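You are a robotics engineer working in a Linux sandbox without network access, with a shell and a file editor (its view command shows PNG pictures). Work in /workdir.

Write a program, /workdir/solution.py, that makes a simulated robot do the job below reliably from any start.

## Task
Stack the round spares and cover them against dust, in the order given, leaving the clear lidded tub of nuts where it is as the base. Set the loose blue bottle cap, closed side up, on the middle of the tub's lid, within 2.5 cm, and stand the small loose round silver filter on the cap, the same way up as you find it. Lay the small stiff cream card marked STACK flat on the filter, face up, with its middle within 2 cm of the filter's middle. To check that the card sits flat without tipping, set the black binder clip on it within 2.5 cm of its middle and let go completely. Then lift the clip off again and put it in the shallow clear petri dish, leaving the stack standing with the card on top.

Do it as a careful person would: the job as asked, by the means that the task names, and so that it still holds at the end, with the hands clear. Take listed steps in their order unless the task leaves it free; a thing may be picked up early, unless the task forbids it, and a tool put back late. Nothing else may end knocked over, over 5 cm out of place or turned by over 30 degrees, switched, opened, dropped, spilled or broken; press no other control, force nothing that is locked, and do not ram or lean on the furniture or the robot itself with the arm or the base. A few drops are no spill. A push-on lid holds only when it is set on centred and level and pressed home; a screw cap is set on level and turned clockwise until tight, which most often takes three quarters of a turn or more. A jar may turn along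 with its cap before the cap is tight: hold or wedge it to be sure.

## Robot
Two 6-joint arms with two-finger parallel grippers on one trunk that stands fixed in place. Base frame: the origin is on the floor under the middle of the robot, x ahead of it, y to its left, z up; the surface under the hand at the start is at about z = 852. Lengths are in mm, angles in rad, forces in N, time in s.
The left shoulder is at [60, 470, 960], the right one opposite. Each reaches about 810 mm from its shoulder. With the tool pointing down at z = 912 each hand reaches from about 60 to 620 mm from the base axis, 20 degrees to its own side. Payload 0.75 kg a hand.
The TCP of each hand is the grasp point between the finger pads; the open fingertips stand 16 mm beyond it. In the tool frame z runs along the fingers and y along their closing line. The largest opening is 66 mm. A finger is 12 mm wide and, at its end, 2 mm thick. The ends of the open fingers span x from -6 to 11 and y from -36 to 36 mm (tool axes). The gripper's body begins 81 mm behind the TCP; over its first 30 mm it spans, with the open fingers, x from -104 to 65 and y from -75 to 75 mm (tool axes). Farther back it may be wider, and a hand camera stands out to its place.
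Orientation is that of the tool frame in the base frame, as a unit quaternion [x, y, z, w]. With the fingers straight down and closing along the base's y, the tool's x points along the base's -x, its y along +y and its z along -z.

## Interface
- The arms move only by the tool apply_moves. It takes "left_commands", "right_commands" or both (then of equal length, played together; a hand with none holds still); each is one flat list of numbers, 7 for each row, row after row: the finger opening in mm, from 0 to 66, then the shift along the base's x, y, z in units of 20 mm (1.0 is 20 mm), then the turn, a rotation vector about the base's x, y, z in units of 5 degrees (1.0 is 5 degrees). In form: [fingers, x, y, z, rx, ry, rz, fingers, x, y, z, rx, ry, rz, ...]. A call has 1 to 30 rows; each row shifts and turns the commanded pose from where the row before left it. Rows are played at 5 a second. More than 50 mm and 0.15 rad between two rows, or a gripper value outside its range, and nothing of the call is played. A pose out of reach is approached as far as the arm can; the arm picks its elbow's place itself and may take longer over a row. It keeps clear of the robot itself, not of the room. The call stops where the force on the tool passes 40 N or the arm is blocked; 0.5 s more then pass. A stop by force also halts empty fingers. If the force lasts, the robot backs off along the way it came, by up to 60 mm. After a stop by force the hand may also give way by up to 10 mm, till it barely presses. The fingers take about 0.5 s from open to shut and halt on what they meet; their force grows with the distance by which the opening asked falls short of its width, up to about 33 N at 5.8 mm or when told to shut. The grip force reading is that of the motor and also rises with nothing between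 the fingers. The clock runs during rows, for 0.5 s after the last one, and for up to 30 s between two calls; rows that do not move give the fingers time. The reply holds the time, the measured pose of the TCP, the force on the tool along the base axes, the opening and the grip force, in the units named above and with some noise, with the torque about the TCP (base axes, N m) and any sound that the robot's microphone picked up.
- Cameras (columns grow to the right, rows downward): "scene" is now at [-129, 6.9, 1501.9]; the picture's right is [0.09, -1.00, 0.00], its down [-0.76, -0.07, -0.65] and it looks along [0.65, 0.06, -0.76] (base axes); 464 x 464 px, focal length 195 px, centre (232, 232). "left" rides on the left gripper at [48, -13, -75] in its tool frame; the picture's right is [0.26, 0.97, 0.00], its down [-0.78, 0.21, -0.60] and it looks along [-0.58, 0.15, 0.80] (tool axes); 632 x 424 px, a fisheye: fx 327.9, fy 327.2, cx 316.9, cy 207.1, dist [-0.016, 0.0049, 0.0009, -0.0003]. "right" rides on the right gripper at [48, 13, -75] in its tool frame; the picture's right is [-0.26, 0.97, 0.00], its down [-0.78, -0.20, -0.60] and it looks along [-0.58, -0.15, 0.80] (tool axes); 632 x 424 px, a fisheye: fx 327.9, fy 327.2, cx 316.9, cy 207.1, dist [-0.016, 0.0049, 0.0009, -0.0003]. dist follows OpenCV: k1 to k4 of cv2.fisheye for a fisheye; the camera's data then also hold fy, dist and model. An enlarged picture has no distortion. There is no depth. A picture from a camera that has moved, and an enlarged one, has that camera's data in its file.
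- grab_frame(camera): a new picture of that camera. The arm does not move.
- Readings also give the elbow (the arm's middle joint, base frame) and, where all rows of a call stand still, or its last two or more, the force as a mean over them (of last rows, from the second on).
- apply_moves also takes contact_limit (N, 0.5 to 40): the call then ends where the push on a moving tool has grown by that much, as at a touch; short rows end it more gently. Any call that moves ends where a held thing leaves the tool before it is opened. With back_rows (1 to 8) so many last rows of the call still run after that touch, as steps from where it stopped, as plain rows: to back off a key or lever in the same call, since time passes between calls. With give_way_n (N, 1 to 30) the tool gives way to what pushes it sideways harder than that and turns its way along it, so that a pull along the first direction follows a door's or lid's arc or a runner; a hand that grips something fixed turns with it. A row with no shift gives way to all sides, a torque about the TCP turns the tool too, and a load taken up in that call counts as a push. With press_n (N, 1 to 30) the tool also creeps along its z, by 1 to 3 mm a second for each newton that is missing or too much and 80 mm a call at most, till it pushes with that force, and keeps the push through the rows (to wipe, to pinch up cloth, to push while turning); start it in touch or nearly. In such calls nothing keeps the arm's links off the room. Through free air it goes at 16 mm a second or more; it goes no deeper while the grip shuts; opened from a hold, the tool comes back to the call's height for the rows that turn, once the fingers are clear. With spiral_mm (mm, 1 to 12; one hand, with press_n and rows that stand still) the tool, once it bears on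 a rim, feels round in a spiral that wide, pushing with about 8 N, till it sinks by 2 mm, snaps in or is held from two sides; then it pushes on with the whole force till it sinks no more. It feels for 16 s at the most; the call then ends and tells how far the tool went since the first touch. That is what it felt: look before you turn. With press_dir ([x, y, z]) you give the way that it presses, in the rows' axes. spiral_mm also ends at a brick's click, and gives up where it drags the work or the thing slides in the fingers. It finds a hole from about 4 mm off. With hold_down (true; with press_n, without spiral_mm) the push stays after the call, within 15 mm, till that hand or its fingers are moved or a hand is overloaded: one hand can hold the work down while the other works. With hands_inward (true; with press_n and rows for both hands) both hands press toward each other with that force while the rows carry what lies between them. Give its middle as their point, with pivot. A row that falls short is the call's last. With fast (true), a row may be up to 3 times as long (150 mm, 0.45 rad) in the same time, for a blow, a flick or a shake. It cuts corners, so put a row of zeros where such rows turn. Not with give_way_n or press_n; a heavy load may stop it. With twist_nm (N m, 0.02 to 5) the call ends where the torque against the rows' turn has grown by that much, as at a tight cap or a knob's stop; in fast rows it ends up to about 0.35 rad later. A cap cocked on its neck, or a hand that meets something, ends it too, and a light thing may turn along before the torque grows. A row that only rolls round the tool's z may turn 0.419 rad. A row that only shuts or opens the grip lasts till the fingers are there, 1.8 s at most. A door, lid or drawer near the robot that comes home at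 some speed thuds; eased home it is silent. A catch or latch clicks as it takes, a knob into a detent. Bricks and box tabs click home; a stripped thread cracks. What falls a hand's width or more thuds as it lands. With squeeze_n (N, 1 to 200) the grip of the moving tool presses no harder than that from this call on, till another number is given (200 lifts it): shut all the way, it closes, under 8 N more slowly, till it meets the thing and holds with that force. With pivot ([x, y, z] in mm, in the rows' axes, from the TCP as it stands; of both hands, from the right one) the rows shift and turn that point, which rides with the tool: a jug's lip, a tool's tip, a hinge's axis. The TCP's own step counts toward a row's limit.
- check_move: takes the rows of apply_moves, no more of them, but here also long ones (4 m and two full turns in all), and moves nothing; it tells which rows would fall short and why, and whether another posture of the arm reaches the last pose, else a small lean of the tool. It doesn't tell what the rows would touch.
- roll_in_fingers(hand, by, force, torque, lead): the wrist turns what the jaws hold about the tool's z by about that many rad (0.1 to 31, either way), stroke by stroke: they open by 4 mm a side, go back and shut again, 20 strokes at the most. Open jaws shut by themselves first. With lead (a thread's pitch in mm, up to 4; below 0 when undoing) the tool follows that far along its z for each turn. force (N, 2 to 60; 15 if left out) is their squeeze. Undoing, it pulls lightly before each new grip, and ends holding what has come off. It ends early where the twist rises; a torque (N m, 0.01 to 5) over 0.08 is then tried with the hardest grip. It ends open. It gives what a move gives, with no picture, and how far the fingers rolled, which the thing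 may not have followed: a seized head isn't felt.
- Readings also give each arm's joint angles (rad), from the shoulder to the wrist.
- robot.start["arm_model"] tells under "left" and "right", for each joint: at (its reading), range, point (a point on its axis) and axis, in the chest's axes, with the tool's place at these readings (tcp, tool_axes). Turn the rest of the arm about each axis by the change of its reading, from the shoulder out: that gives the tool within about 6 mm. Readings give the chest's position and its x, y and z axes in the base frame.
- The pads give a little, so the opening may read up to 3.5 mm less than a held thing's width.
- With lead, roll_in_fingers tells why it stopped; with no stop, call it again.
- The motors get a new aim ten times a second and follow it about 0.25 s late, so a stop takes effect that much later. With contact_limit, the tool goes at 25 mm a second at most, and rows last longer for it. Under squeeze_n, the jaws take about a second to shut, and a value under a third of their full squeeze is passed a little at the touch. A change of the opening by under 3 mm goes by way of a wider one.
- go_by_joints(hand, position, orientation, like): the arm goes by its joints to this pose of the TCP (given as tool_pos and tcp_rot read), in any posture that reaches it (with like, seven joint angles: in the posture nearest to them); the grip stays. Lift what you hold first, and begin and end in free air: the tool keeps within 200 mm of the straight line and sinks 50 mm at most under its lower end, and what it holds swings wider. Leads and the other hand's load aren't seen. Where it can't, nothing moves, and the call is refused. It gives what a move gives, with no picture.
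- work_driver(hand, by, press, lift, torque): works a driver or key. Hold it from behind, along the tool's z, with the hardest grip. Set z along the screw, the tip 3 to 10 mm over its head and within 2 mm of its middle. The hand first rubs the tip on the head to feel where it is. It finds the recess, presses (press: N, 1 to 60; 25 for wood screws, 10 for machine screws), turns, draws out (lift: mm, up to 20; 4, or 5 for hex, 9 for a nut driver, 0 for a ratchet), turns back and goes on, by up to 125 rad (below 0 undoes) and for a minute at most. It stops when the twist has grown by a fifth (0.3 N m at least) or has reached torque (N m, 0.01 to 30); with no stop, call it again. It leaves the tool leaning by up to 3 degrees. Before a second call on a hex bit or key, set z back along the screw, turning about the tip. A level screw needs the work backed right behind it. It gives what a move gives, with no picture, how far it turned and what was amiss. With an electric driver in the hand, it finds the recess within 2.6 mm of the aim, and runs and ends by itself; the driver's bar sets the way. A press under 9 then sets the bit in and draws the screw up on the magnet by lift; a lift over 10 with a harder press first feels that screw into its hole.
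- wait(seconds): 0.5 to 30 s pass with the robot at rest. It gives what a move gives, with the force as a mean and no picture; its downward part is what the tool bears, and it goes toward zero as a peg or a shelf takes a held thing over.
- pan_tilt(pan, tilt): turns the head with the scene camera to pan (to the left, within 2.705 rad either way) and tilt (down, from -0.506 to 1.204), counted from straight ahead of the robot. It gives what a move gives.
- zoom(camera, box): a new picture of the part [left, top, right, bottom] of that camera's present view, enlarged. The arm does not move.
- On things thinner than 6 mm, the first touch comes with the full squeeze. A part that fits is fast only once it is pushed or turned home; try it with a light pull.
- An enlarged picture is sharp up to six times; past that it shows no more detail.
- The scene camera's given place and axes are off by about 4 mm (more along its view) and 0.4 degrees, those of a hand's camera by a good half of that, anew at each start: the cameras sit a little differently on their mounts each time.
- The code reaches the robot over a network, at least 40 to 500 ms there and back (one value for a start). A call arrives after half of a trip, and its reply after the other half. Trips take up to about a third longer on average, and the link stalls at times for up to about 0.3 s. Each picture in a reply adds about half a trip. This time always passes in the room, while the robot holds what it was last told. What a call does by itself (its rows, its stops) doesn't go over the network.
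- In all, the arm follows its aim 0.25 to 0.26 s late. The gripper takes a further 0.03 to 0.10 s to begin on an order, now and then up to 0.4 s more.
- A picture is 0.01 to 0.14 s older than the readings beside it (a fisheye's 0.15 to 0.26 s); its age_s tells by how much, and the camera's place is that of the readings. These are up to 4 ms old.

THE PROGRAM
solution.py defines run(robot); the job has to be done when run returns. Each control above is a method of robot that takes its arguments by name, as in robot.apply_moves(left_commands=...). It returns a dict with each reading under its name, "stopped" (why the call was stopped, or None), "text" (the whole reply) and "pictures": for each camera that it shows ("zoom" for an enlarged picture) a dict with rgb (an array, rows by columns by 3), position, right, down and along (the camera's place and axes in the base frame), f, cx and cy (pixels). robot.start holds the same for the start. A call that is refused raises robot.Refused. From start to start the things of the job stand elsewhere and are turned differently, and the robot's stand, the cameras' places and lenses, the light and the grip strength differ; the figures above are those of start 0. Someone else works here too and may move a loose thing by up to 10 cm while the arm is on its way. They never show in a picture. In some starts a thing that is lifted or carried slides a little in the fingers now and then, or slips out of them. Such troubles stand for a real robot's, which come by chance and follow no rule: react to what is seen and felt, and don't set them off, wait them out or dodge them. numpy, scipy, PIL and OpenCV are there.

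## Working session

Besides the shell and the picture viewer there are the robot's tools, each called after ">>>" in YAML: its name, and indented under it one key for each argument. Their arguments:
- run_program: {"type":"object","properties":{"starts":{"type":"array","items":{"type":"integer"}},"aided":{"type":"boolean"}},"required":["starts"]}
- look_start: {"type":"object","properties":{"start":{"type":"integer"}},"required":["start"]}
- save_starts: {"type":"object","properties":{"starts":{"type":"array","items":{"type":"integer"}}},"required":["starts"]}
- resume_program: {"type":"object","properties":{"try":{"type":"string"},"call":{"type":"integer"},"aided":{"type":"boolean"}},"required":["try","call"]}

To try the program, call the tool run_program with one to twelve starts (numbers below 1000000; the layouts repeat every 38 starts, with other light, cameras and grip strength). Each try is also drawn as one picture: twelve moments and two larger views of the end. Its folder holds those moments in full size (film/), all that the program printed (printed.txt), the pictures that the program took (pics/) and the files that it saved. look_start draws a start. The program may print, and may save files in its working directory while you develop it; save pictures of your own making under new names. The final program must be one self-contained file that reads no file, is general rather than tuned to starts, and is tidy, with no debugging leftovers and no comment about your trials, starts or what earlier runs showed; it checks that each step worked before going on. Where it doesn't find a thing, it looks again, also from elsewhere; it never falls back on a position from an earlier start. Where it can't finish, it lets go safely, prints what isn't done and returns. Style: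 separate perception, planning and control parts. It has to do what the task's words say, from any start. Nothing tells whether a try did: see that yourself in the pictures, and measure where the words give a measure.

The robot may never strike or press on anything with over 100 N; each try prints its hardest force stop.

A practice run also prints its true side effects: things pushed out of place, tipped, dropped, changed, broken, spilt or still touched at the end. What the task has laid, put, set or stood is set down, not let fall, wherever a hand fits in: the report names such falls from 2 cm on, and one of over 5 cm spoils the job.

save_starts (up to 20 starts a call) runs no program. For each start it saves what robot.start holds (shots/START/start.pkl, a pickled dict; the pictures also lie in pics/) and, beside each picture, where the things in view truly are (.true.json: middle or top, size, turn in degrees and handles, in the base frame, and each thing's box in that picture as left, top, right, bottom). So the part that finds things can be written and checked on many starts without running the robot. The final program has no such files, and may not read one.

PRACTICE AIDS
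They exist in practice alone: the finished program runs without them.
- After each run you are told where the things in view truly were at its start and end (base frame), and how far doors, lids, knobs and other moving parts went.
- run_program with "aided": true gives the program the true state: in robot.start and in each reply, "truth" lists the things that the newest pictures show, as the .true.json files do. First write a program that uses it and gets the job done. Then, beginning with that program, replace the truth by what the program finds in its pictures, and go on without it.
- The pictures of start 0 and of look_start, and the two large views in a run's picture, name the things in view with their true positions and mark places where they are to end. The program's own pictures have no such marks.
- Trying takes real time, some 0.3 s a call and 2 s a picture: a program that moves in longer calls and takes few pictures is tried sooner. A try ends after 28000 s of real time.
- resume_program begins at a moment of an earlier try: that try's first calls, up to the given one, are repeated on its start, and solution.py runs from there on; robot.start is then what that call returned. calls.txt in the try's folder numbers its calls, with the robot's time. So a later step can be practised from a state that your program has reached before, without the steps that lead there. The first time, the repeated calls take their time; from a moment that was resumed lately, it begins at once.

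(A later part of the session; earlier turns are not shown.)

```bash
cd /workdir; cat src/80_handler.py src/90_job.py; cat build.py; sed -n 150,260p runs/028_start55/log.txt
```

```text
# ======================================================================================
# Handling the things
# ======================================================================================

SQUEEZE = 20.0
WIDTH = {CAP: (42.0, 52.0), FILTER: (32.0, 42.0), CARD: (-5.0, 5.0), CLIP: (22.5, 28.0)}  # as read, when held well
HOVER = {CAP: 9.0, FILTER: 9.0, CARD: 12.0, CLIP: 9.0}  # the height of the last look before it is set down
PRECISION = {CAP: 2.5, FILTER: 1.5, CARD: 1.2, CLIP: 1.2}


class Handler:
    """Takes things, sets them down and slides the card, watching how each goes."""

    def __init__(self, room, mover, scout):
        self.room, self.mover, self.scout = room, mover, scout

    def take(self, side, shape, plan):
        arm, grip = self.mover.arms[side], plan.grip
        pose = self._reach_for(side, shape, plan) @ grip.yielding
        hand = pose.inverse() @ arm.pose
        arm.fingers(0.0, 6 if shape is CARD else 1, squeeze_n=SQUEEZE)
        note('width', arm.width)  # dev
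        if not self._holds(side, shape):
            self.scout.doubt(shape)
            raise Mishap(f"the fingers did not close on the {shape.name}")
        centred = hand @ Pose(np.array([0.0, hand.inward(grip.hand.at)[1], 0.0]))
        self.mover.loads[side] = Load(shape, Grip(centred, grip.opening), pose)
        del self.room.places[shape], self.mover.exits[side]
        arm.ease(raised(arm.pose, 8.0), PINCH)
        arm.straight(backed_off(arm.pose, 20.0).shifted(20.0 * UP), 10.0)
        probe('lifted', shape)  # dev
        self._check_load(side)

    def set_down(self, side, pose, landmark=None):
        """Set the load down in this pose, as seen beside a landmark that is close to it."""
        arm, (shape, grip, _) = self.mover.arms[side], self.mover.loads[side]
        offset, balance = np.zeros(3), balance_point(shape)
        self.mover.travel(side, place_poses(shape, pose, grip)[0])
        if landmark:
            mark = self.room.places[landmark]
            offset = self.scout.confirm(side, landmark, mark).at - mark.at
        grip = self._check_load(side, offset)
        miss = arm.settle(raised(pose.shifted(offset) @ grip.hand, HOVER[shape]), grip.hand.inward(balance),
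                          PRECISION[shape])
        note('settle', miss)  # dev
        if landmark:
            offset = (self.scout.remeasure(side, landmark, mark.shifted(offset)) or mark.shifted(offset)).at - mark.at
        grip = self._check_load(side, offset)
        target = raised(pose.shifted(offset) @ grip.hand, -0.7)
        arm.ease(target, grip.hand.inward(balance))
        note('eased', arm.pose.outward(grip.hand.inward(balance)) - target.outward(grip.hand.inward(balance)))  # dev
        probe('down', shape)  # dev
        reached, opening = arm.pose @ grip.hand.inverse(), release_opening(shape, pose, grip)
        self.mover.loads[side], self.mover.exits[side] = None, (opening, place_poses(shape, reached, grip)[2])
        self.scout.record(shape, resting(shape, self.room.landing(shape, pose.outward(balance)), reached.yaw))
        arm.fingers(opening)

    def put_back(self, side):
        self.set_down(side, self.mover.loads[side].origin)

    def lose(self, side):
        """Take note that the load is gone, and where to look for it."""
        load, self.mover.loads[side] = self.mover.loads[side], None
        if load:
            self.scout.last_seen[load.shape] = np.r_[self.mover.arms[side].pose.at[:2], self.room.bench]

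    def stroke(self, side, hand, shift):
        """Touch down with the shut fingers in this pose, ease the pressure, and slide them along."""
        arm = self.mover.arms[side]
        arm.fingers(0.0, squeeze_n=SQUEEZE)
        self.mover.travel(side, raised(hand, 30.0))
        arm.settle(raised(hand, 11.0), TIP, 2.5)
        self.mover.exits[side] = 0.0, raised(hand, 30.0)
        if not arm.touch_down(TIP, hand.outward(TIP)[2] - 8.0):
            raise Mishap("the fingers did not meet the top of the box")
        arm.ease(raised(arm.pose, 1.0), TIP)
        note('pressed', side, arm.pose.outward(TIP) - hand.outward(TIP), shift)  # dev
        arm.follow(sweep_path(arm.model, arm.joints, shift), 2.5)
        note('dragged', arm.pose.outward(TIP) - hand.outward(TIP))  # dev
        self.mover.exits[side] = 0.0, raised(arm.pose, 30.0)

    def _reach_for(self, side, shape, plan):
        """Bring the open fingers round a thing; gives its pose as last seen."""
        arm, grip = self.mover.arms[side], plan.grip
        camera = "scene" if shape is CARD else side
        if arm.opening != grip.opening:
            arm.fingers(grip.opening)
        self.mover.travel(side, pick_poses(shape, plan.pose, grip)[0])
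        pose = self.scout.confirm(camera, shape, plan.pose)
        outside, ready, _ = pick_poses(shape, pose, grip)
        self.mover.exits[side] = grip.opening, outside
        arm.straight(ready, 14.0)
        miss = arm.settle(ready, PINCH)
        note('settle', miss)  # dev
        if camera == side:
            pose = self.scout.confirm(camera, shape, pose)
        hand = pick_poses(shape, pose, grip)[2]
        arm.ease(hand, PINCH)
        note('eased', arm.pose.outward(PINCH) - hand.outward(PINCH))  # dev
        if shape is CLIP:  # it is so low that the tips have to touch down beside it
            arm.settle(hand, PINCH, 1.5, tries=2)
            arm.ease(raised(arm.pose, -2.0), PINCH)
            note('dipped', arm.pose.outward(PINCH) - hand.outward(PINCH))  # dev
        return pose

    def _holds(self, side, shape):
        return WIDTH[shape][0] < self.mover.arms[side].width < WIDTH[shape][1]

    def _check_load(self, side, offset=0.0):
        """Make sure that the load is still in the fingers; gives the grip as it is now."""
        load = self.mover.loads[side]
        hand = self.scout.grip_seen(side, offset)
        if self.mover.arms[side].width < WIDTH[load.shape][0] - 8.0 or (load.shape is CARD and hand is None):
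            raise Slip(side)
        hand = hand or load.grip.hand
        if load.shape is CLIP:  # the tips cannot have got below the surface that it was taken from
            hand = hand.shifted(max(0.0, -0.5 - hand.outward(TIP)[2]) * UP)
        self.mover.loads[side] = load._replace(grip=load.grip._replace(hand=hand))
        return self.mover.loads[side].grip
# ======================================================================================
# The job
# ======================================================================================


class Step(NamedTuple):
    words: str
    shape: Shape
    support: Shape
    within: float  # how far from the support's middle the thing may end
    landmark: Shape  # what the hand's camera aims by
    builds_on: int = None  # the earlier step that still has to hold


STEPS = (Step("set the cap on the tub's lid", CAP, TUB, 21.5, TUB),
         Step("stand the filter on the cap", FILTER, CAP, 8.0, CAP, 0),
         Step("lay the card on the filter", CARD, FILTER, 18.0, CAP, 1),
         Step("set the clip on the card and let go", CLIP, CARD, 20.0, CARD, 2),
         Step("put the clip in the dish", CLIP, DISH, 25.0, DISH, 2),
         Step("leave the stack standing with the card on top", CARD, FILTER, 18.0, CAP, 1))
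CARRIER = "left"
ROUNDS, MISHAPS = 45, 12
DRAG = 15.0  # how far strokes on the box may take it along


class Job:
    """Works through the steps in rounds, each of which begins with a look at how things stand."""

    def __init__(self, robot):
        self.link = Link(robot)
        self.room = Room(self.link.calibration)
        self.mover = Mover(self.link, self.room)
        self.scout = Scout(self.link, self.room, self.mover)
        self.handler = Handler(self.room, self.mover, self.scout)
        self.done = 0

    def work(self):
        self.mover.unfold()
        self.scout.survey()
        for shape in (TUB, CAP, FILTER, DISH, CARD, BOX, CLIP):
            self.scout.locate(shape)
        self.scout.learn_print(CARD)
        mishaps = 0
        for _ in range(ROUNDS):
            try:
                self._round(STEPS[self.done])
            except Mishap as mishap:
                mishaps += 1
                self._take_note(mishap)
                note('MISHAP', mishap); probe('mishap', STEPS[self.done].shape)  # dev
            if self.done == len(STEPS):
                return
            if mishaps == MISHAPS:
                break
        raise Trouble("the attempts have run out")

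    def give_up(self):
        """Put down what the hands hold, and take them out of the way."""
        for side in SIDES:
            for _ in range(3):
                try:
                    self._clear(side)
                    break
                except Trouble as trouble:
                    self._take_note(trouble)

    def _take_note(self, trouble):
        print(f"Trouble: {trouble}")
        if isinstance(trouble, Slip):
            self.handler.lose(trouble.side)

    def _clear(self, side, keep=None):
        """Park a hand, after it has put back what it holds, unless that is to be kept."""
        load = self.mover.loads[side]
        if load and load.shape is not keep:
            self.handler.put_back(side)
        self.mover.park(side)

    def _round(self, step):
        for side in SIDES:
            self._clear(side, step.shape if side == CARRIER else None)
        if not self.mover.loads[CARRIER] and self._holds(step):
            note('DONE', step.shape.name, step.support.name); probe('done', step.shape)  # dev
            self.done += 1
        elif step.builds_on is not None and not self._holds(STEPS[step.builds_on]):
            self.done = step.builds_on
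        else:
            self._bring(step)

    def _holds(self, step):
        self.scout.locate(step.shape)
        return self.room.rests_on(step.shape, step.support, step.within)

    def _spot_on(self, support):
        """Where a thing's weight is to rest on this support."""
        if support is CARD:
            return self.room.top_of(FILTER) + CARD.height * UP
        top = self.room.top_of(support)
        if support is TUB:  # a far tub is used a little on its near side
            inward = (self.mover.planners[CARRIER].model.shoulder - top) * [1.0, 1.0, 0.0]
            return top + unit(inward) * np.clip(norm(inward) - 675.0, 0.0, 15.0)
        return top

    def _bring(self, step):
        shape, planner = step.shape, self.mover.planners[CARRIER]
        if step.support in (TUB, DISH):
            self.scout.locate(step.support)
        spot = self._spot_on(step.support)
        if not self.mover.loads[CARRIER]:
            if shape is CARD and self.room.support_of(CARD) is BOX:
                self.scout.locate(BOX)
            plan = planner.transfer(shape, spot)
            note('plan', shape.name, cost_of(plan))  # dev
            if self._prepare(shape, spot, plan):
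                return
            if plan is None:
                raise Trouble(f"no hand can bring the {shape.name} to the {step.support.name}")
            self.handler.take(CARRIER, shape, plan)
        plan = planner.place(shape, self.mover.loads[CARRIER].grip, spot, self.mover.arms[CARRIER].joints)
        note('place', shape.name, cost_of(plan))  # dev
        if plan is None:
            self.handler.put_back(CARRIER)
            raise Mishap(f"the {shape.name} could not be set on the {step.support.name} as it was held")
        self.handler.set_down(CARRIER, plan.pose, step.landmark)

    def _prepare(self, shape, spot, plan):
        """Make the job easier where this plan, or the clip's after it, is awkward; tells if anything was moved."""
        planner = self.mover.planners[CARRIER]
        if shape is not CARD:
            return cost_of(plan) > DEAR and self._relay(shape, planner, spot, cost_of(plan))
        if cost_of(plan) > DEAR and self._slide_card(spot, cost_of(plan)):
            return True
        return plan is not None and self._free_clip(spot, {CARD: planner.place(CARD, plan.grip, spot).pose})

    def _free_clip(self, spot, changes):
        """Bring the clip to a better place now, if it would be hemmed in after these changes to the room."""
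        self.scout.locate(CLIP)
        later = self.room.supposing(changes)
        taker = Planner(later, CARRIER)
        cost = cost_of(taker.transfer(CLIP, spot))
        if self.room.support_of(CLIP) or cost < DEAR:
            return False
        cost = min(cost, *(cost_of(Planner(later, side).relay(CLIP, taker, spot)) for side in SIDES))
        note('clip later', cost)  # dev
        return cost > DEAR and self._relay(CLIP, taker, spot, cost - 1.5)

    def _relay(self, shape, taker, spot, cost):
        """Bring a thing to a bare spot, if the way over it costs less than `cost`; tells if it was moved."""
        plans = {side: planner.relay(shape, taker, spot) for side, planner in self.mover.planners.items()}
        side = min(SIDES, key=lambda side: cost_of(plans[side]))
        note('relay', side, cost_of(plans[side]), plans[side] and plans[side].pose.at)  # dev
        if cost_of(plans[side]) >= cost:
            return False
        self.handler.take(side, shape, self.mover.planners[side].pick(shape, plans[side].grip))
        self.handler.set_down(side, plans[side].pose)
        return True

    def _slide_card(self, spot, cost):
        """The same for the card: one stroke towards a place where it juts out from the box and can be pinched."""
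        card, box = self.room.places[CARD], self.room.places[BOX]
        if self.room.support_of(CARD) is not BOX:
            return False
        goals = [(cost_of(Planner(self.room.supposing({CARD: goal}), CARRIER).transfer(CARD, spot))
                  + 1.0 + norm(goal.at - card.at) / 100.0, goal) for goal in jutting_poses(card, box)]
        note('slide', [(round(c, 1), (g.at - card.at).round()) for c, g in goals])  # dev
        for _, goal in sorted((pair for pair in goals if pair[0] < cost), key=lambda pair: pair[0]):
            start, end = card_stroke(card, box, goal)
            plans = {side: planner.stroke(start, end) for side, planner in self.mover.planners.items()}
            side = min(SIDES, key=lambda side: cost_of(plans[side]))
            if plans[side] is None:
                continue
            if not self._free_clip(spot, {CARD: level_pose(spot), BOX: box.shifted(DRAG * unit(end - start))}):
                self.handler.stroke(side, plans[side].pose, end - start)
                self.mover.park(side)
                self.scout.find(CARD)
                self.scout.find(BOX)
                probe('slid', CARD); note(true(self, BOX))  # dev
            return True
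        return False


def run(robot):
    job = Job(robot)
    spy(job)  # dev
    try:
        job.work()
        print("The stack stands with the card on top, and the clip is in the dish.")
    except Exception as trouble:  # whatever it is, the hands must not be left holding anything
        print(f"Stopped: {trouble}")
        import traceback; note('TROUBLE', traceback.format_exc())  # dev
        job.give_up()
        for step in STEPS[job.done:]:
            print(f"Not done: {step.words}")
    finally:  # dev
        finish(job)  # dev
"""build.py [dev]: dev keeps the lines marked '# dev' and appends the spy."""
import glob,sys
parts=[open(f).read().strip('\n') for f in sorted(glob.glob('/workdir/src/*.py'))]
full='\n\n\n'.join(parts)+'\n'
clean=''.join(l for l in full.splitlines(True) if not l.rstrip().endswith('# dev')).replace('miss = arm.settle(','arm.settle(')
open('/workdir/dev/sol.py','w').write(clean)
out=clean if len(sys.argv)<2 else full+'\n\n'+open('/workdir/dev/x_spy.py').read()+''.join('\n\n'+open(f).read() for f in sys.argv[2:])
open('/workdir/solution.py','w').write(out)
compile(out,'solution.py','exec')
[267 t456 v86] TRUE mishap ('clip', ([466.0, -88.0, 869.0], -119.0, 135, [850.0, 888.0])) ('card', ([539.0, 71.0, 1023.0], -77.0, 0, [1022.0, 1023.0]))
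[269 t462 v86] search clip scene [(0.35, [468.0, -87.0, 856.0]), (0.32, [472.0, -88.0, 852.0]), (0.19, [496.0, -81.0, 856.0])]
[270 t462 v87] again clip [(0.27, [468.0, -87.0, 856.0]), (0.13, [464.0, -85.0, 856.0]), (0.12, [463.0, -83.0, 856.0])]
[279 t462 v87] search clip scene [(0.3, [468.0, -87.0, 856.0]), (0.27, [682.0, 470.0, 852.0]), (0.26, [565.0, 77.0, 1022.0])]
[282 t462 v90] again clip [(0.35, [468.0, -87.0, 856.0]), (0.24, [682.0, 470.0, 852.0]), (0.22, [565.0, 78.0, 1022.0])]
[291 t462 v90] search clip scene [(0.33, [468.0, -87.0, 856.0]), (0.31, [472.0, -88.0, 852.0]), (0.29, [239.0, -44.0, 852.0])]
[294 t462 v93] again clip [(0.33, [468.0, -87.0, 856.0]), (0.31, [472.0, -87.0, 852.0]), (0.15, [239.0, -51.0, 852.0])]
[300 t492 v93] search clip right [(0.4, [674.0, -100.0, 852.0]), (0.28, [470.0, -90.0, 856.0]), (0.27, [729.0, -142.0, 852.0])]
[301 t492 v94] scene card 0.86 [-0.02  0.    0.  ] 0.02
[302 t492 v95] scene dish 0.51 [-0.01 -0.54  0.  ] 0.00
[302 t492 v95] plan clip inf
[302 t492 v95] relay right 6.86 [376.36 -78.59 851.97]
[305 t504 v96] close clip 0.30 [-2.47  0.94  2.2 ] 4.89
[305 t504 v96] MISHAP the clip is not where it was
[306 t504 v97] TRUE mishap ('clip', ([466.0, -88.0, 869.0], -119.0, 135, [850.0, 888.0])) ('card', ([539.0, 71.0, 1023.0], -77.0, 0, [1022.0, 1023.0]))
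[309 t513 v98] scene clip 0.47 [-3.26  3.21  0.  ] -1.26
[310 t513 v99] scene card 0.86 [-0.02 -0.    0.  ] 0.02
[311 t513 v100] scene dish 0.53 [0.12 0.01 0.  ] 0.00
[311 t513 v100] plan clip inf
[311 t513 v100] relay right 6.41 [376.36 -78.59 851.97]
[313 t522 v101] close clip 0.24 [ 1.98 -1.77  1.02] 5.63
[314 t525 v101] force right [-30.2, -13.8, 2.4] q3 0.74
[317 t530 v101] settle 1.24
[318 t530 v102] close clip 0.35 [-3.06 -1.33 -3.13] 6.15
[319 t534 v102] eased [0.92 0.04 6.64]
[320 t536 v102] force right [-28.7, -11.9, 2.9] q3 0.69
[322 t539 v102] dipped [ 1.26 -0.89  6.45]
[323 t541 v102] width 1.50
[323 t541 v102] MISHAP the fingers did not close on the clip
[324 t541 v103] TRUE mishap ('clip', ([466.0, -88.0, 869.0], -119.0, 135, [850.0, 888.0])) ('card', ([539.0, 71.0, 1023.0], -77.0, 0, [1022.0, 1023.0]))
[326 t550 v103] force right [26.3, 10.6, -5.2] q3 1.07
[328 t556 v104] scene clip 0.43 [-2.83  2.35  0.  ] -0.41
[329 t556 v104] search clip scene [(0.3, [468.0, -87.0, 856.0]), (0.29, [557.0, -279.0, 852.0]), (0.22, [712.0, -165.0, 852.0])]
[332 t556 v107] again clip [(0.31, [468.0, -87.0, 856.0]), (0.25, [710.0, -169.0, 852.0]), (0.15, [554.0, -278.0, 852.0])]
[341 t556 v107] search clip scene [(0.31, [468.0, -87.0, 856.0]), (0.27, [560.0, 103.0, 1022.0]), (0.27, [725.0, -104.0, 852.0])]
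[344 t556 v110] again clip [(0.33, [468.0, -87.0, 856.0]), (0.29, [559.0, 104.0, 1022.0]), (0.28, [725.0, -104.0, 852.0])]
[353 t556 v110] search clip scene [(0.3, [468.0, -87.0, 856.0]), (0.29, [239.0, -44.0, 852.0]), (0.29, [240.0, -38.0, 852.0])]
[356 t556 v113] again clip [(0.32, [468.0, -87.0, 856.0]), (0.15, [239.0, -51.0, 852.0]), (0.14, [239.0, -32.0, 852.0])]
[362 t589 v113] search clip right [(0.31, [717.0, -121.0, 852.0]), (0.24, [529.0, 69.0, 852.0]), (0.23, [470.0, -88.0, 856.0])]
[368 t599 v113] search clip right [(0.24, [500.0, -266.0, 918.0]), (0.24, [489.0, -90.0, 856.0]), (0.24, [490.0, -88.0, 852.0])]
[374 t611 v113] search clip left [(0.16, [560.0, 139.0, 1022.0]), (0.15, [706.0, 8.0, 852.0]), (0.13, [700.0, 12.0, 852.0])]
[380 t619 v113] search clip right [(0.36, [468.0, -93.0, 856.0]), (0.35, [471.0, -92.0, 852.0]), (0.25, [468.0, -75.0, 852.0])]
[386 t631 v113] search clip left [(0.18, [259.0, 68.0, 852.0]), (0.16, [252.0, 74.0, 852.0]), (0.14, [251.0, 179.0, 852.0])]
[392 t639 v113] search clip left [(0.1, [462.0, 185.0, 852.0]), (0.09, [471.0, 205.0, 852.0]), (0.09, [459.0, 198.0, 852.0])]
[393 t639 v114] scene card 0.84 [ 0.01 -0.    0.  ] -0.01
[394 t639 v115] scene dish 0.51 [-0.12 -0.11  0.  ] 0.00
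[394 t639 v115] plan clip 2.58
[397 t649 v116] close clip 0.40 [-1.06  5.41  3.96] 3.47
[399 t654 v116] settle 0.88
[400 t654 v117] close clip 0.51 [-2.45  1.1   1.1 ] -1.33
[401 t658 v117] eased [ 4.06 -0.17  6.02]
[403 t661 v117] force left [13.8, -23.7, 0.2] q3 0.90
[404 t663 v117] dipped [-0.44 -0.18  5.66]
[405 t665 v117] width 14.70
[405 t665 v117] MISHAP the fingers did not close on the clip
[406 t665 v118] TRUE mishap ('clip', ([450.0, -81.0, 869.0], -118.0, 136, [850.0, 888.0])) ('card', ([539.0, 71.0, 1023.0], -77.0, 0, [1022.0, 1023.0]))
[408 t670 v118] force left [10.3, -25.1, -3.5] q3 1.09
[410 t676 v119] scene clip 0.26 [ 4.98 -6.8   0.  ] 14.86
[411 t676 v120] scene dish 0.42 [-10.96  -1.68   0.  ] 0.00
[412 t676 v120] search clip scene [(0.37, [457.0, -80.0, 852.0]), (0.32, [451.0, -78.0, 856.0]), (0.29, [440.0, -76.0, 856.0])]
[415 t676 v123] again clip [(0.37, [457.0, -80.0, 852.0]), (0.31, [451.0, -78.0, 856.0]), (0.26, [437.0, -75.0, 856.0])]
[424 t676 v123] search clip scene [(0.32, [451.0, -78.0, 856.0]), (0.3, [454.0, -79.0, 852.0]), (0.3, [439.0, -76.0, 856.0])]
[427 t676 v126] again clip [(0.39, [457.0, -79.0, 852.0]), (0.29, [451.0, -78.0, 856.0]), (0.25, [436.0, -75.0, 856.0])]
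[428 t676 v127] scene card 0.85 [0.04 0.01 0.  ] -0.04
[429 t676 v128] scene dish 0.51 [-0.83 -1.65  0.  ] 0.00
[429 t676 v128] plan clip 5.21
[431 t698 v129] close clip 0.40 [ 1.7  -3.61 -0.18] -0.63
[439 t711 v129] settle 2.47
[440 t711 v130] close clip 0.43 [ 0.09 -2.12 -0.82] 1.40
[441 t716 v130] eased [-0.06 -4.47 14.94]
[443 t719 v130] force left [8.2, -17.6, 23.9] q3 0.87
[444 t721 v130] dipped [-1.14 -3.04 14.56]
[445 t723 v130] width 14.90
[445 t723 v130] MISHAP the fingers did not close on the clip
[446 t723 v131] TRUE mishap ('clip', ([433.0, -76.0, 865.0], -123.0, 155, [850.0, 881.0])) ('card', ([539.0, 71.0, 1023.0], -77.0, 0, [1022.0, 1023.0]))
[450 t735 v132] scene clip 0.24 [-6.04  7.78  0.  ] -6.82
[451 t735 v133] scene dish 0.06 [-1.67  4.5   0.  ] 0.00
[452 t735 v133] search dish scene [(0.43, [440.0, -34.0, 852.0]), (0.25, [429.0, -33.0, 852.0]), (0.16, [229.0, -86.0, 852.0])]
[453 t735 v134] again dish [(0.46, [440.0, -34.0, 852.0])]
[454 t735 v134] search clip scene [(0.25, [417.0, -44.0, 856.0]), (0.25, [430.0, -48.0, 852.0]), (0.24, [450.0, -64.0, 856.0])]
[457 t735 v137] again clip [(0.24, [430.0, -48.0, 852.0]), (0.24, [417.0, -44.0, 856.0]), (0.22, [450.0, -62.0, 856.0])]
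[466 t735 v137] search clip scene [(0.3, [431.0, -49.0, 852.0]), (0.26, [682.0, 470.0, 852.0]), (0.26, [560.0, 103.0, 1022.0])]
[469 t735 v140] again clip [(0.25, [561.0, 98.0, 1022.0]), (0.25, [430.0, -48.0, 852.0]), (0.19, [683.0, 470.0, 852.0])]
[478 t735 v140] search clip scene [(0.32, [431.0, -49.0, 852.0]), (0.29, [240.0, -38.0, 852.0]), (0.27, [682.0, 470.0, 852.0])]
[481 t735 v143] again clip [(0.25, [682.0, 470.0, 852.0]), (0.2, [431.0, -49.0, 852.0]), (0.19, [426.0, -51.0, 852.0])]
[487 t769 v143] search clip right [(0.32, [428.0, -48.0, 856.0]), (0.31, [430.0, -47.0, 852.0]), (0.27, [452.0, -53.0, 852.0])]
[493 t782 v143] search clip right [(0.42, [429.0, -47.0, 852.0]), (0.4, [714.0, -108.0, 852.0]), (0.39, [427.0, -48.0, 856.0])]
[494 t782 v144] scene card 0.86 [-0.04 -0.01  0.  ] 0.02
[495 t782 v145] scene dish 0.54 [ 0.11 -0.13  0.  ] 0.00
[495 t782 v145] plan clip inf
[495 t782 v145] relay left inf None
[495 t782 v145] TROUBLE Traceback (most recent call last):
  File "solution.py", line 2154, in run
    job.work()
    ~~~~~~~~^^
  File "solution.py", line 2014, in work
    self._round(STEPS[self.done])
    ~~~~~~~~~~~^^^^^^^^^^^^^^^^^^
  File "solution.py", line 2056, in _round
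    self._bring(step)
    ~~~~~~~~~~~^^^^^^
  File "solution.py", line 2085, in _bring
    raise Trouble(f"no hand can bring the {shape.name} to the {step.support.name}")
<run_path>.Trouble: no hand can bring the clip to the dish

[496 t792 v145] cpu 187.88
```

```bash
cd /workdir; grep -v "search\|again" runs/028_start69/log.txt | cut -c1-220 | sed -n 45,140p; cat dev/x_spy.py
```

```text
[133 t243 v40] scene card 0.68 [ 0.02 -0.    0.  ] -0.02
[134 t243 v41] scene filter 0.70 [0.07 0.06 0.  ] 0.00
[135 t243 v42] scene glove box 0.46 [-0.25  0.11  0.  ] 0.48
[135 t243 v42] plan card 2.22
[135 t243 v42] clip later 9.07
[135 t243 v42] relay right 9.11 [435.27 -53.71 851.67]
[139 t266 v43] scene card 0.70 [-0.03 -0.04  0.  ] 0.08
[141 t271 v43] settle 1.32
[142 t273 v43] eased [ 0.55 -0.85  1.01]
[143 t277 v43] width 0.00
[146 t281 v44] TRUE lifted ('card', ([416.0, -143.0, 969.0], -90.0, 8, [959.0, 979.0])) ('filter', ([577.0, 131.0, 1011.0], -30.0, 0, [1000.0, 1022.0]))
[147 t281 v45] held card 0.74 [-1.41 -1.98  1.53] [-2.32 -0.59  1.05] 0.00
[147 t281 v45] place card 0.76
[149 t287 v46] close cap 0.42 [-0.78  0.42  1.44] 0.00
[150 t287 v47] held card 0.81 [2.06 1.21 0.08] [-0.09  0.16  0.14] 0.00
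[151 t291 v47] settle 1.15
[152 t291 v48] close cap 0.45 [0.09 0.42 0.12] 0.00
[153 t291 v49] held card 0.79 [ 1.65  0.39 -0.1 ] [0.1  0.12 0.13] 0.00
[154 t294 v49] eased [ 0.52  0.32 -0.24]
[155 t294 v50] TRUE down ('card', ([576.0, 132.0, 1023.0], -69.0, 1, [1022.0, 1024.0])) ('filter', ([577.0, 131.0, 1011.0], -30.0, 0, [1000.0, 1022.0]))
[160 t311 v51] scene card 0.74 [-1.93  0.9   0.  ] -0.14
[160 t311 v51] DONE card filter
[160 t311 v51] TRUE done ('card', ([576.0, 132.0, 1023.0], -69.0, 0, [1022.0, 1023.0])) ('filter', ([577.0, 131.0, 1011.0], -30.0, 0, [1000.0, 1022.0]))
[161 t311 v52] scene card 0.80 [ 0.1  -0.04  0.  ] -0.02
[161 t311 v52] plan clip inf
[161 t311 v52] relay right 9.00 [435.27 -53.71 851.67]
[163 t321 v52] force right [-25.8, -20.1, -6.6] q3 0.53
[164 t321 v53] close clip 0.65 [-0.86 -1.98  2.27] -1.50
[166 t326 v53] force right [-25.6, -20.4, -2.8] q3 0.69
[167 t327 v53] force right [22.1, 17.4, -0.1] q3 0.69
[168 t329 v53] force right [25.8, 18.8, -1.9] q3 0.72
[171 t333 v53] force right [-24.5, -18.7, -3.3] q3 0.71
[171 t333 v53] settle 1.00
[172 t333 v54] close clip 0.78 [0.32 0.13 0.34] 0.58
[173 t336 v54] eased [-0.61 -1.06  0.85]
[174 t338 v54] force right [17.9, 15.3, 16.9] q3 0.77
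[174 t338 v54] dipped [-0.62 -1.33  0.94]
[175 t340 v54] width 25.60
[178 t344 v55] TRUE lifted ('clip', ([532.0, -131.0, 893.0], 100.0, 1, [886.0, 899.0])) ('card', ([576.0, 132.0, 1023.0], -69.0, 0, [1022.0, 1023.0]))
[179 t344 v56] held clip 0.67 [ 0.41  0.7  -0.37] [-0.04 -0.02  0.46] 25.40
[181 t352 v57] held clip 0.68 [-0.21  0.08 -0.42] [ 0.09  0.02 -0.02] 25.40
[184 t358 v57] settle 0.68
[185 t358 v58] held clip 0.72 [-0.01 -0.91  0.69] [-0.13 -0.05  0.15] 25.40
[186 t360 v58] eased [ 0.89 -1.43  2.59]
[187 t360 v59] TRUE down ('clip', ([434.0, -52.0, 858.0], -173.0, 0, [852.0, 864.0])) ('card', ([576.0, 132.0, 1023.0], -69.0, 0, [1022.0, 1023.0]))
[191 t370 v60] scene clip 0.47 [0.23 1.22 0.  ] 1.19
[192 t370 v61] scene card 0.89 [-0.1  -0.12  0.  ] -0.09
[192 t370 v61] plan clip 1.67
[195 t381 v62] close clip 0.62 [1.21 0.75 1.22] -2.03
[197 t385 v62] settle 0.49
[198 t385 v63] close clip 0.57 [-0.01  0.85 -1.16] 0.45
[199 t390 v63] eased [ 0.62 -0.93  1.13]
[201 t394 v63] dipped [-0.61  0.47  0.94]
[202 t396 v63] width 25.40
[205 t401 v64] TRUE lifted ('clip', ([431.0, -46.0, 894.0], -174.0, 3, [887.0, 902.0])) ('card', ([576.0, 132.0, 1023.0], -69.0, 0, [1022.0, 1023.0]))
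[206 t401 v65] held clip 0.48 [-0.13  0.44 -0.05] [-0.1  -0.22  0.15] 25.40
[206 t401 v65] place clip 0.80
[208 t407 v66] close card 0.73 [-1.6   0.31  1.18] 0.23
[209 t407 v67] held clip 0.49 [-0.75  0.79  0.32] [ 0.15 -0.16  0.17] 25.40
[212 t414 v67] settle 0.83
[213 t414 v68] close card 0.71 [ 0.16 -0.18 -0.13] 0.08
[214 t414 v69] held clip 0.52 [ 9.42 -9.8  -3.83] [ 0.44 -3.24  2.2 ] 25.40
[215 t421 v69] eased [-0.85 -0.52 -0.75]
[216 t421 v70] TRUE down ('clip', ([565.0, 142.0, 1033.0], -133.0, 4, [1025.0, 1041.0])) ('card', ([576.0, 132.0, 1023.0], -69.0, 0, [1022.0, 1023.0]))
[220 t433 v71] scene clip 0.33 [-3.11 -5.31  0.  ] 15.92
[220 t433 v71] DONE clip card
[220 t433 v71] TRUE done ('clip', ([294.0, 53.0, 865.0], -21.0, 90, [847.0, 882.0])) ('card', ([481.0, 214.0, 852.0], -94.0, 0, [852.0, 852.0]))
[221 t433 v72] scene clip 0.28 [0.25 0.72 0.  ] 2.99
[222 t433 v73] scene card 0.06 [-0.91  1.37  0.  ] 2.86
[284 t510 v80] TROUBLE Traceback (most recent call last):
  File "solution.py", line 2154, in run
    job.work()
    ~~~~~~~~^^
  File "solution.py", line 2014, in work
    self._round(STEPS[self.done])
    ~~~~~~~~~~~^^^^^^^^^^^^^^^^^^
  File "solution.py", line 2050, in _round
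    if not self.mover.loads[CARRIER] and self._holds(step):
                                         ~~~~~~~~~~~^^^^^^
  File "solution.py", line 2059, in _holds
    self.scout.locate(step.shape)
    ~~~~~~~~~~~~~~~~~^^^^^^^^^^^^
  File "solution.py", line 1751, in locate
    self.locate(support)
    ~~~~~~~~~~~^^^^^^^^^
  File "solution.py", line 1752, in locate
    self.find(shape)
    ~~~~~~~~~^^^^^^^
  File "solution.py", line 1771, in find
    raise Trouble(f"the {shape.name} cannot be found")
<run_path>.Trouble: the card cannot be found

[284 t510 v80] cpu 85.04
import pickle, time, json
np.set_printoptions(suppress=True,linewidth=200,precision=2)
D=np.radians
LOG=open('log.txt','a'); STATE={'views':[],'n':0}
NAMES={'tub':'tub lid','cap':'cap','filter':'spare filter','card':'sample card','clip':'binder clip','dish':'weighing dish','glove box':'box of nitrile gloves'}
def note(*a):
    l=STATE.get('link')
    print('[%d t%.0f v%d]'%(STATE['n'],l.readings['t'] if l else 0,len(STATE['views'])-1),*[('%.2f'%x if isinstance(x,float) else x) for x in a],file=LOG,flush=True)
def conv(o):
    if isinstance(o,View): return {'__view':1,**{k:conv(v) for k,v in o.__dict__.items()}}
    if isinstance(o,Pose): return {'__pose':1,'at':o.at,'axes':o.axes}
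    if isinstance(o,(list,tuple)): return [conv(x) for x in o]
    if isinstance(o,dict): return {k:conv(v) for k,v in o.items()}
    return o
def dumpviews(name,obj): pickle.dump(conv(obj),open(name,'wb'))
def spy(job):
    link=job.link; STATE['link']=link; STATE['job']=job
    link.truths={t['name']:t for t in link.robot.start.get('truth') or []}
    call=link.call
    def c(*a,**k):
        STATE['n']+=1
        r=call(*a,**k)
        for t in r.get('truth') or []: link.truths[t['name']]=t
        if a[0]=='apply_moves':
            s='left' if 'left_commands' in k else 'right'; F=r[s+'_force']
            if norm(np.array(F))>27 or r['stopped']: note('force',s,F,'q3',r[s+'_joint angles'][3])
        return r
    link.call=c
    eyes=job.scout.eyes; close=eyes.close_up
    def cu(camera,shape,pose):
        v=close(camera,shape,pose)
        STATE['views'].append({'view':v,'shape':shape.name,'pose':pose,'truth':dict(link.truths),'hand':{s:a.pose for s,a in job.mover.arms.items()},'n':STATE['n']}); return v
    eyes.close_up=cu
def true(job,shape):
    t=job.link.truths.get(NAMES[shape.name])
    return t and (t.get('centre') or t.get('top'),t['yaw'],t.get('tilt'),t.get('foot_top_z'))
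def probe(what,shape):
    job=STATE['job']
    if not job.link.truths: return
    if what!='done':
        side=[s for s in SIDES if job.mover.loads[s]]
        job.scout.eyes.close_up('scene',shape,job.room.places.get(shape) or job.mover.arms[side[0] if side else 'left'].pose)
    note('TRUE',what,*[(s.name,true(job,s)) for s in {CAP:[CAP,TUB],FILTER:[FILTER,CAP],CARD:[CARD,FILTER],CLIP:[CLIP,CARD]}[shape]])
def finish(job):
    note('cpu',time.process_time())
    dumpviews('views.pkl',{'looks':STATE['views'],'survey':job.scout.tiles,'errors':job.link.calibration.errors,'mounts':job.link.calibration.mounts,'places':{s.name:p for s,p in job.room.places.items()}})
```

```bash
cd /workdir; grep -v "search\|again" runs/028_start71/log.txt | cut -c1-220 | sed -n 40,140p; echo; grep -n "force\|MISHAP\|DONE" runs/028_start65/log.txt | cut -c1-200; grep -n "stop" runs/028_start65/calls.txt | cut -c1-250
```

```text
[126 t195 v36] eased [ 0.04 -1.1   0.32]
[127 t195 v37] TRUE down ('filter', ([661.0, 153.0, 1012.0], 93.0, 2, [1000.0, 1024.0])) ('cap', ([662.0, 154.0, 988.0], -91.0, 0, [974.0, 1001.0]))
[131 t207 v38] scene filter 0.65 [-0.61  0.05  0.  ] 0.00
[131 t207 v38] DONE filter cap
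[131 t207 v38] TRUE done ('filter', ([661.0, 153.0, 1011.0], 93.0, 0, [1000.0, 1022.0])) ('cap', ([662.0, 154.0, 987.0], -91.0, 0, [974.0, 1000.0]))
[132 t207 v39] scene filter 0.68 [0.07 0.11 0.  ] 0.00
[133 t207 v40] scene glove box 0.41 [-0.04 -0.08  0.  ] 0.01
[133 t207 v40] plan card inf
[133 t207 v40] slide [(np.float64(inf), array([ 0., 55.,  0.])), (np.float64(3.9), array([-33.,   0.,   0.])), (np.float64(inf), array([  -1., -126.,    0.])), (np.float64(inf), array([14., -0.,  0.]))]
[133 t207 v40] TROUBLE Traceback (most recent call last):
  File "solution.py", line 2154, in run
    job.work()
    ~~~~~~~~^^
  File "solution.py", line 2014, in work
    self._round(STEPS[self.done])
    ~~~~~~~~~~~^^^^^^^^^^^^^^^^^^
  File "solution.py", line 2056, in _round
    self._bring(step)
    ~~~~~~~~~~~^^^^^^
  File "solution.py", line 2085, in _bring
    raise Trouble(f"no hand can bring the {shape.name} to the {step.support.name}")
<run_path>.Trouble: no hand can bring the card to the filter

[133 t207 v40] cpu 43.73

32:[79 t134 v21] force left [26.3, -15.3, 8.2] q3 0.84
36:[84 t146 v23] DONE cap tub
51:[102 t183 v31] force left [29.5, -19.4, 2.8] q3 0.85
58:[111 t200 v35] DONE filter cap
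82:[143 t265 v48] DONE card filter
107:[179 t331 v61] force left [13.0, -25.2, -6.7] q3 1.07
108:[180 t335 v61] force left [13.1, -24.9, -5.5] q3 1.07
112:[185 t345 v61] force left [14.0, -23.6, -5.5] q3 1.11
118:[194 t358 v65] force left [3.6, -1.4, 1.1] q3 0.69
119:[194 t358 v65] MISHAP the left arm was stopped: stopped in row 3 (left hand): the force on the tool passed its limit at 40 N (the readings are from after the stop); the commanded pose is now the m
123:[198 t372 v67] force left [-22.5, 15.0, -6.4] q3 0.73
126:[203 t379 v69] force left [-26.6, 17.0, -10.4] q3 0.51
127:[204 t381 v69] force left [28.8, -18.8, 9.3] q3 0.54
128:[205 t382 v69] force left [-6.6, 4.3, -3.8] q3 0.56
129:[205 t382 v69] MISHAP the left arm was stopped: stopped in row 3 (left hand): the force on the tool passed its limit at 40 N (the readings are from after the stop); the commanded pose is now the m
135:[213 t401 v73] force left [-30.3, 19.2, -10.5] q3 0.52
136:[214 t402 v73] force left [-20.2, 12.4, -10.0] q3 0.53
137:[214 t402 v73] MISHAP the left arm was stopped: stopped in row 4 (left hand): the force on the tool passed its limit at 40 N (the readings are from after the stop); the commanded pose is now the m
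149:[232 t440 v81] DONE clip card
156:[238 t452 v85] force left [-25.4, 16.0, -6.7] q3 0.82
157:[239 t454 v85] force left [-27.8, 18.5, -9.2] q3 0.79
163:[246 t466 v86] force left [-22.2, 12.9, -8.5] q3 0.76
164:[247 t468 v86] force left [25.2, -15.8, 5.0] q3 0.76
168:[250 t474 v88] force left [22.9, -15.3, 2.0] q3 1.22
177:[265 t507 v94] DONE clip dish
180:[267 t509 v95] DONE card filter
```

```bash
cd /workdir; sed -n 100,150p runs/028_start65/log.txt | cut -c1-220; cd dev; python3 looks.py 028_start69 65 66 67 68 69 70 71 73; cat looks.py; cat t37.py
```

```text
[166 t302 v57] TRUE down ('clip', ([442.0, -77.0, 858.0], -116.0, 1, [852.0, 865.0])) ('card', ([647.0, 95.0, 1023.0], -60.0, 0, [1022.0, 1023.0]))
[170 t312 v58] scene clip 0.67 [0.36 1.14 0.  ] 1.55
[171 t312 v59] scene card 0.71 [0.01 0.02 0.  ] 0.02
[171 t312 v59] plan clip 3.82
[174 t321 v60] close clip 0.59 [ 2.27 -0.71 -1.69] -0.88
[177 t327 v60] settle 1.30
[178 t327 v61] close clip 0.62 [-2.1   1.53  2.38] -1.32
[179 t331 v61] force left [13.0, -25.2, -6.7] q3 1.07
[180 t335 v61] force left [13.1, -24.9, -5.5] q3 1.07
[180 t335 v61] eased [1.58 1.49 0.03]
[182 t338 v61] dipped [-1.88 -0.81  0.12]
[183 t340 v61] width 25.60
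[185 t345 v61] force left [14.0, -23.6, -5.5] q3 1.11
[186 t345 v62] TRUE lifted ('clip', ([436.0, -76.0, 896.0], -117.0, 3, [888.0, 903.0])) ('card', ([647.0, 95.0, 1023.0], -60.0, 0, [1022.0, 1023.0]))
[187 t345 v63] held clip 0.54 [ 1.62 -0.07 -0.53] [-2.12 -2.63  0.67] 25.60
[187 t345 v63] place clip 3.43
[189 t351 v64] close card 0.83 [-2.72  0.32  1.77] 0.06
[190 t351 v65] held clip 0.60 [-0.01 -0.11 -0.35] [-0.07 -0.08 -0.37] 25.60
[194 t358 v65] force left [3.6, -1.4, 1.1] q3 0.69
[194 t358 v65] MISHAP the left arm was stopped: stopped in row 3 (left hand): the force on the tool passed its limit at 40 N (the readings are from after the stop); the commanded pose is now the measured one
[195 t358 v66] TRUE mishap ('clip', ([650.0, 93.0, 1038.0], -122.0, 6, [1029.0, 1046.0])) ('card', ([647.0, 95.0, 1023.0], -60.0, 0, [1022.0, 1023.0]))
[197 t365 v67] scene card 0.71 [-0.   -0.01  0.  ] -0.01
[197 t365 v67] place clip 3.45
[198 t372 v67] force left [-22.5, 15.0, -6.4] q3 0.73
[199 t372 v68] close card 0.67 [-1.91 -1.05  1.27] -0.01
[200 t372 v69] held clip 0.43 [ 0.68 -1.23 -4.87] [ 1.04 -1.85  2.52] 25.20
[203 t379 v69] force left [-26.6, 17.0, -10.4] q3 0.51
[204 t381 v69] force left [28.8, -18.8, 9.3] q3 0.54
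[205 t382 v69] force left [-6.6, 4.3, -3.8] q3 0.56
[205 t382 v69] MISHAP the left arm was stopped: stopped in row 3 (left hand): the force on the tool passed its limit at 40 N (the readings are from after the stop); the commanded pose is now the measured one
[206 t382 v70] TRUE mishap ('clip', ([653.0, 93.0, 1031.0], -120.0, 7, [1022.0, 1040.0])) ('card', ([647.0, 95.0, 1023.0], -60.0, 3, [1020.0, 1026.0]))
[208 t388 v71] scene card 0.70 [-0.15 -0.04  0.  ] 0.04
[208 t388 v71] place clip 4.87
[210 t395 v72] close card 0.81 [-2.81  0.23  1.41] 0.09
[211 t395 v73] held clip 0.49 [-0.71  0.17  0.15] [-0.01 -0.25 -0.19] 25.20
[213 t401 v73] force left [-30.3, 19.2, -10.5] q3 0.52
[214 t402 v73] force left [-20.2, 12.4, -10.0] q3 0.53
[214 t402 v73] MISHAP the left arm was stopped: stopped in row 4 (left hand): the force on the tool passed its limit at 40 N (the readings are from after the stop); the commanded pose is now the measured one
[215 t402 v74] TRUE mishap ('clip', ([653.0, 94.0, 1035.0], -120.0, 7, [1026.0, 1044.0])) ('card', ([646.0, 95.0, 1023.0], -60.0, 0, [1022.0, 1023.0]))
[217 t409 v75] scene card 0.79 [-0.23  0.07  0.  ] 0.18
[217 t409 v75] place clip 5.22
[219 t416 v76] close card 0.79 [-2.66  0.47  1.46] 0.03
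[220 t416 v77] held clip 0.60 [-2.48  1.65  0.34] [ 0.87 -1.31 -1.75] 25.20
[224 t425 v77] settle 0.88
[225 t425 v78] close card 0.67 [-0.07 -0.26  0.2 ] 0.05
[226 t425 v79] held clip 0.74 [-0.41  0.2   1.22] [-0.05 -0.36 -0.21] 25.20
[227 t429 v79] eased [-1.19  1.13  1.64]
[228 t429 v80] TRUE down ('clip', ([645.0, 98.0, 1029.0], -120.0, 3, [1021.0, 1037.0])) ('card', ([646.0, 95.0, 1023.0], -60.0, 3, [1019.0, 1027.0]))
[232 t440 v81] scene clip 0.55 [-2.    0.34  0.  ] 1.47
[232 t440 v81] DONE clip card
[232 t440 v81] TRUE done ('clip', ([645.0, 98.0, 1029.0], -120.0, 0, [1022.0, 1035.0])) ('card', ([646.0, 95.0, 1023.0], -60.0, 0, [1022.0, 1023.0]))
from t9 import *
SH['glove box']=BOX
d=load('/workdir/runs/'+sys.argv[1]+'/views.pkl'); L=d['looks']; idx=[int(a) for a in sys.argv[2:]] or range(len(L)); ims=[]
for i in idx:
    l=L[i]; v=l['view']; s=SH[l['shape']]
    im=draw(v,dots=[edges_of(v,s,l['pose'])],gamma=.8)
    if v.hidden is not None: cv2.drawContours(im,cv2.findContours(v.hidden.astype(np.uint8),0,1)[0],-1,(0,255,0),1)
    im=cv2.resize(im,(380,380),interpolation=cv2.INTER_AREA); cv2.putText(im,'%d %s %s'%(i,v.camera,s.name),(3,14),0,.5,(255,255,0),1,cv2.LINE_AA); ims.append(im)
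show(ims,4)
from util import *
SHAPES={s.name:s for s in (TUB,CAP,FILTER,CARD,BOX,CLIP,DISH)}
def room_from(run):
    d=load('/workdir/runs/%s/views.pkl'%run)
    cal=Calibration(d['mounts']); cal.errors=d['errors']
    r=Room(cal,{SHAPES.get(k) or TOOLBOX(k,p):p for k,p in d['places'].items() if k in SHAPES})
    return r,d
if __name__=='__main__':
    r,d=room_from('022_start48')
    for k,p in d['places'].items(): print(k,p.at,np.degrees(p.yaw))
    for side in SIDES:
        P=Planner(r,side)
        for g in GRIPS[CLIP]:
            pose=r.places[CLIP]; hs=pick_poses(CLIP,pose,g); js=[P.posture(h) for h in hs]
            a=hs[2].axes[:,2]
            if any(j is None for j in js): s='unreach'
            else: s=str(np.array([r.clearances(P.model,j,g.opening,CLIP) for j in js]).round().tolist())+' %.1f'%P._pick_cost(CLIP,pose,g)
            if s!='unreach': print(side,round(np.degrees(bearing(a))),round(np.degrees(np.arccos(-a[2]))),s)
```

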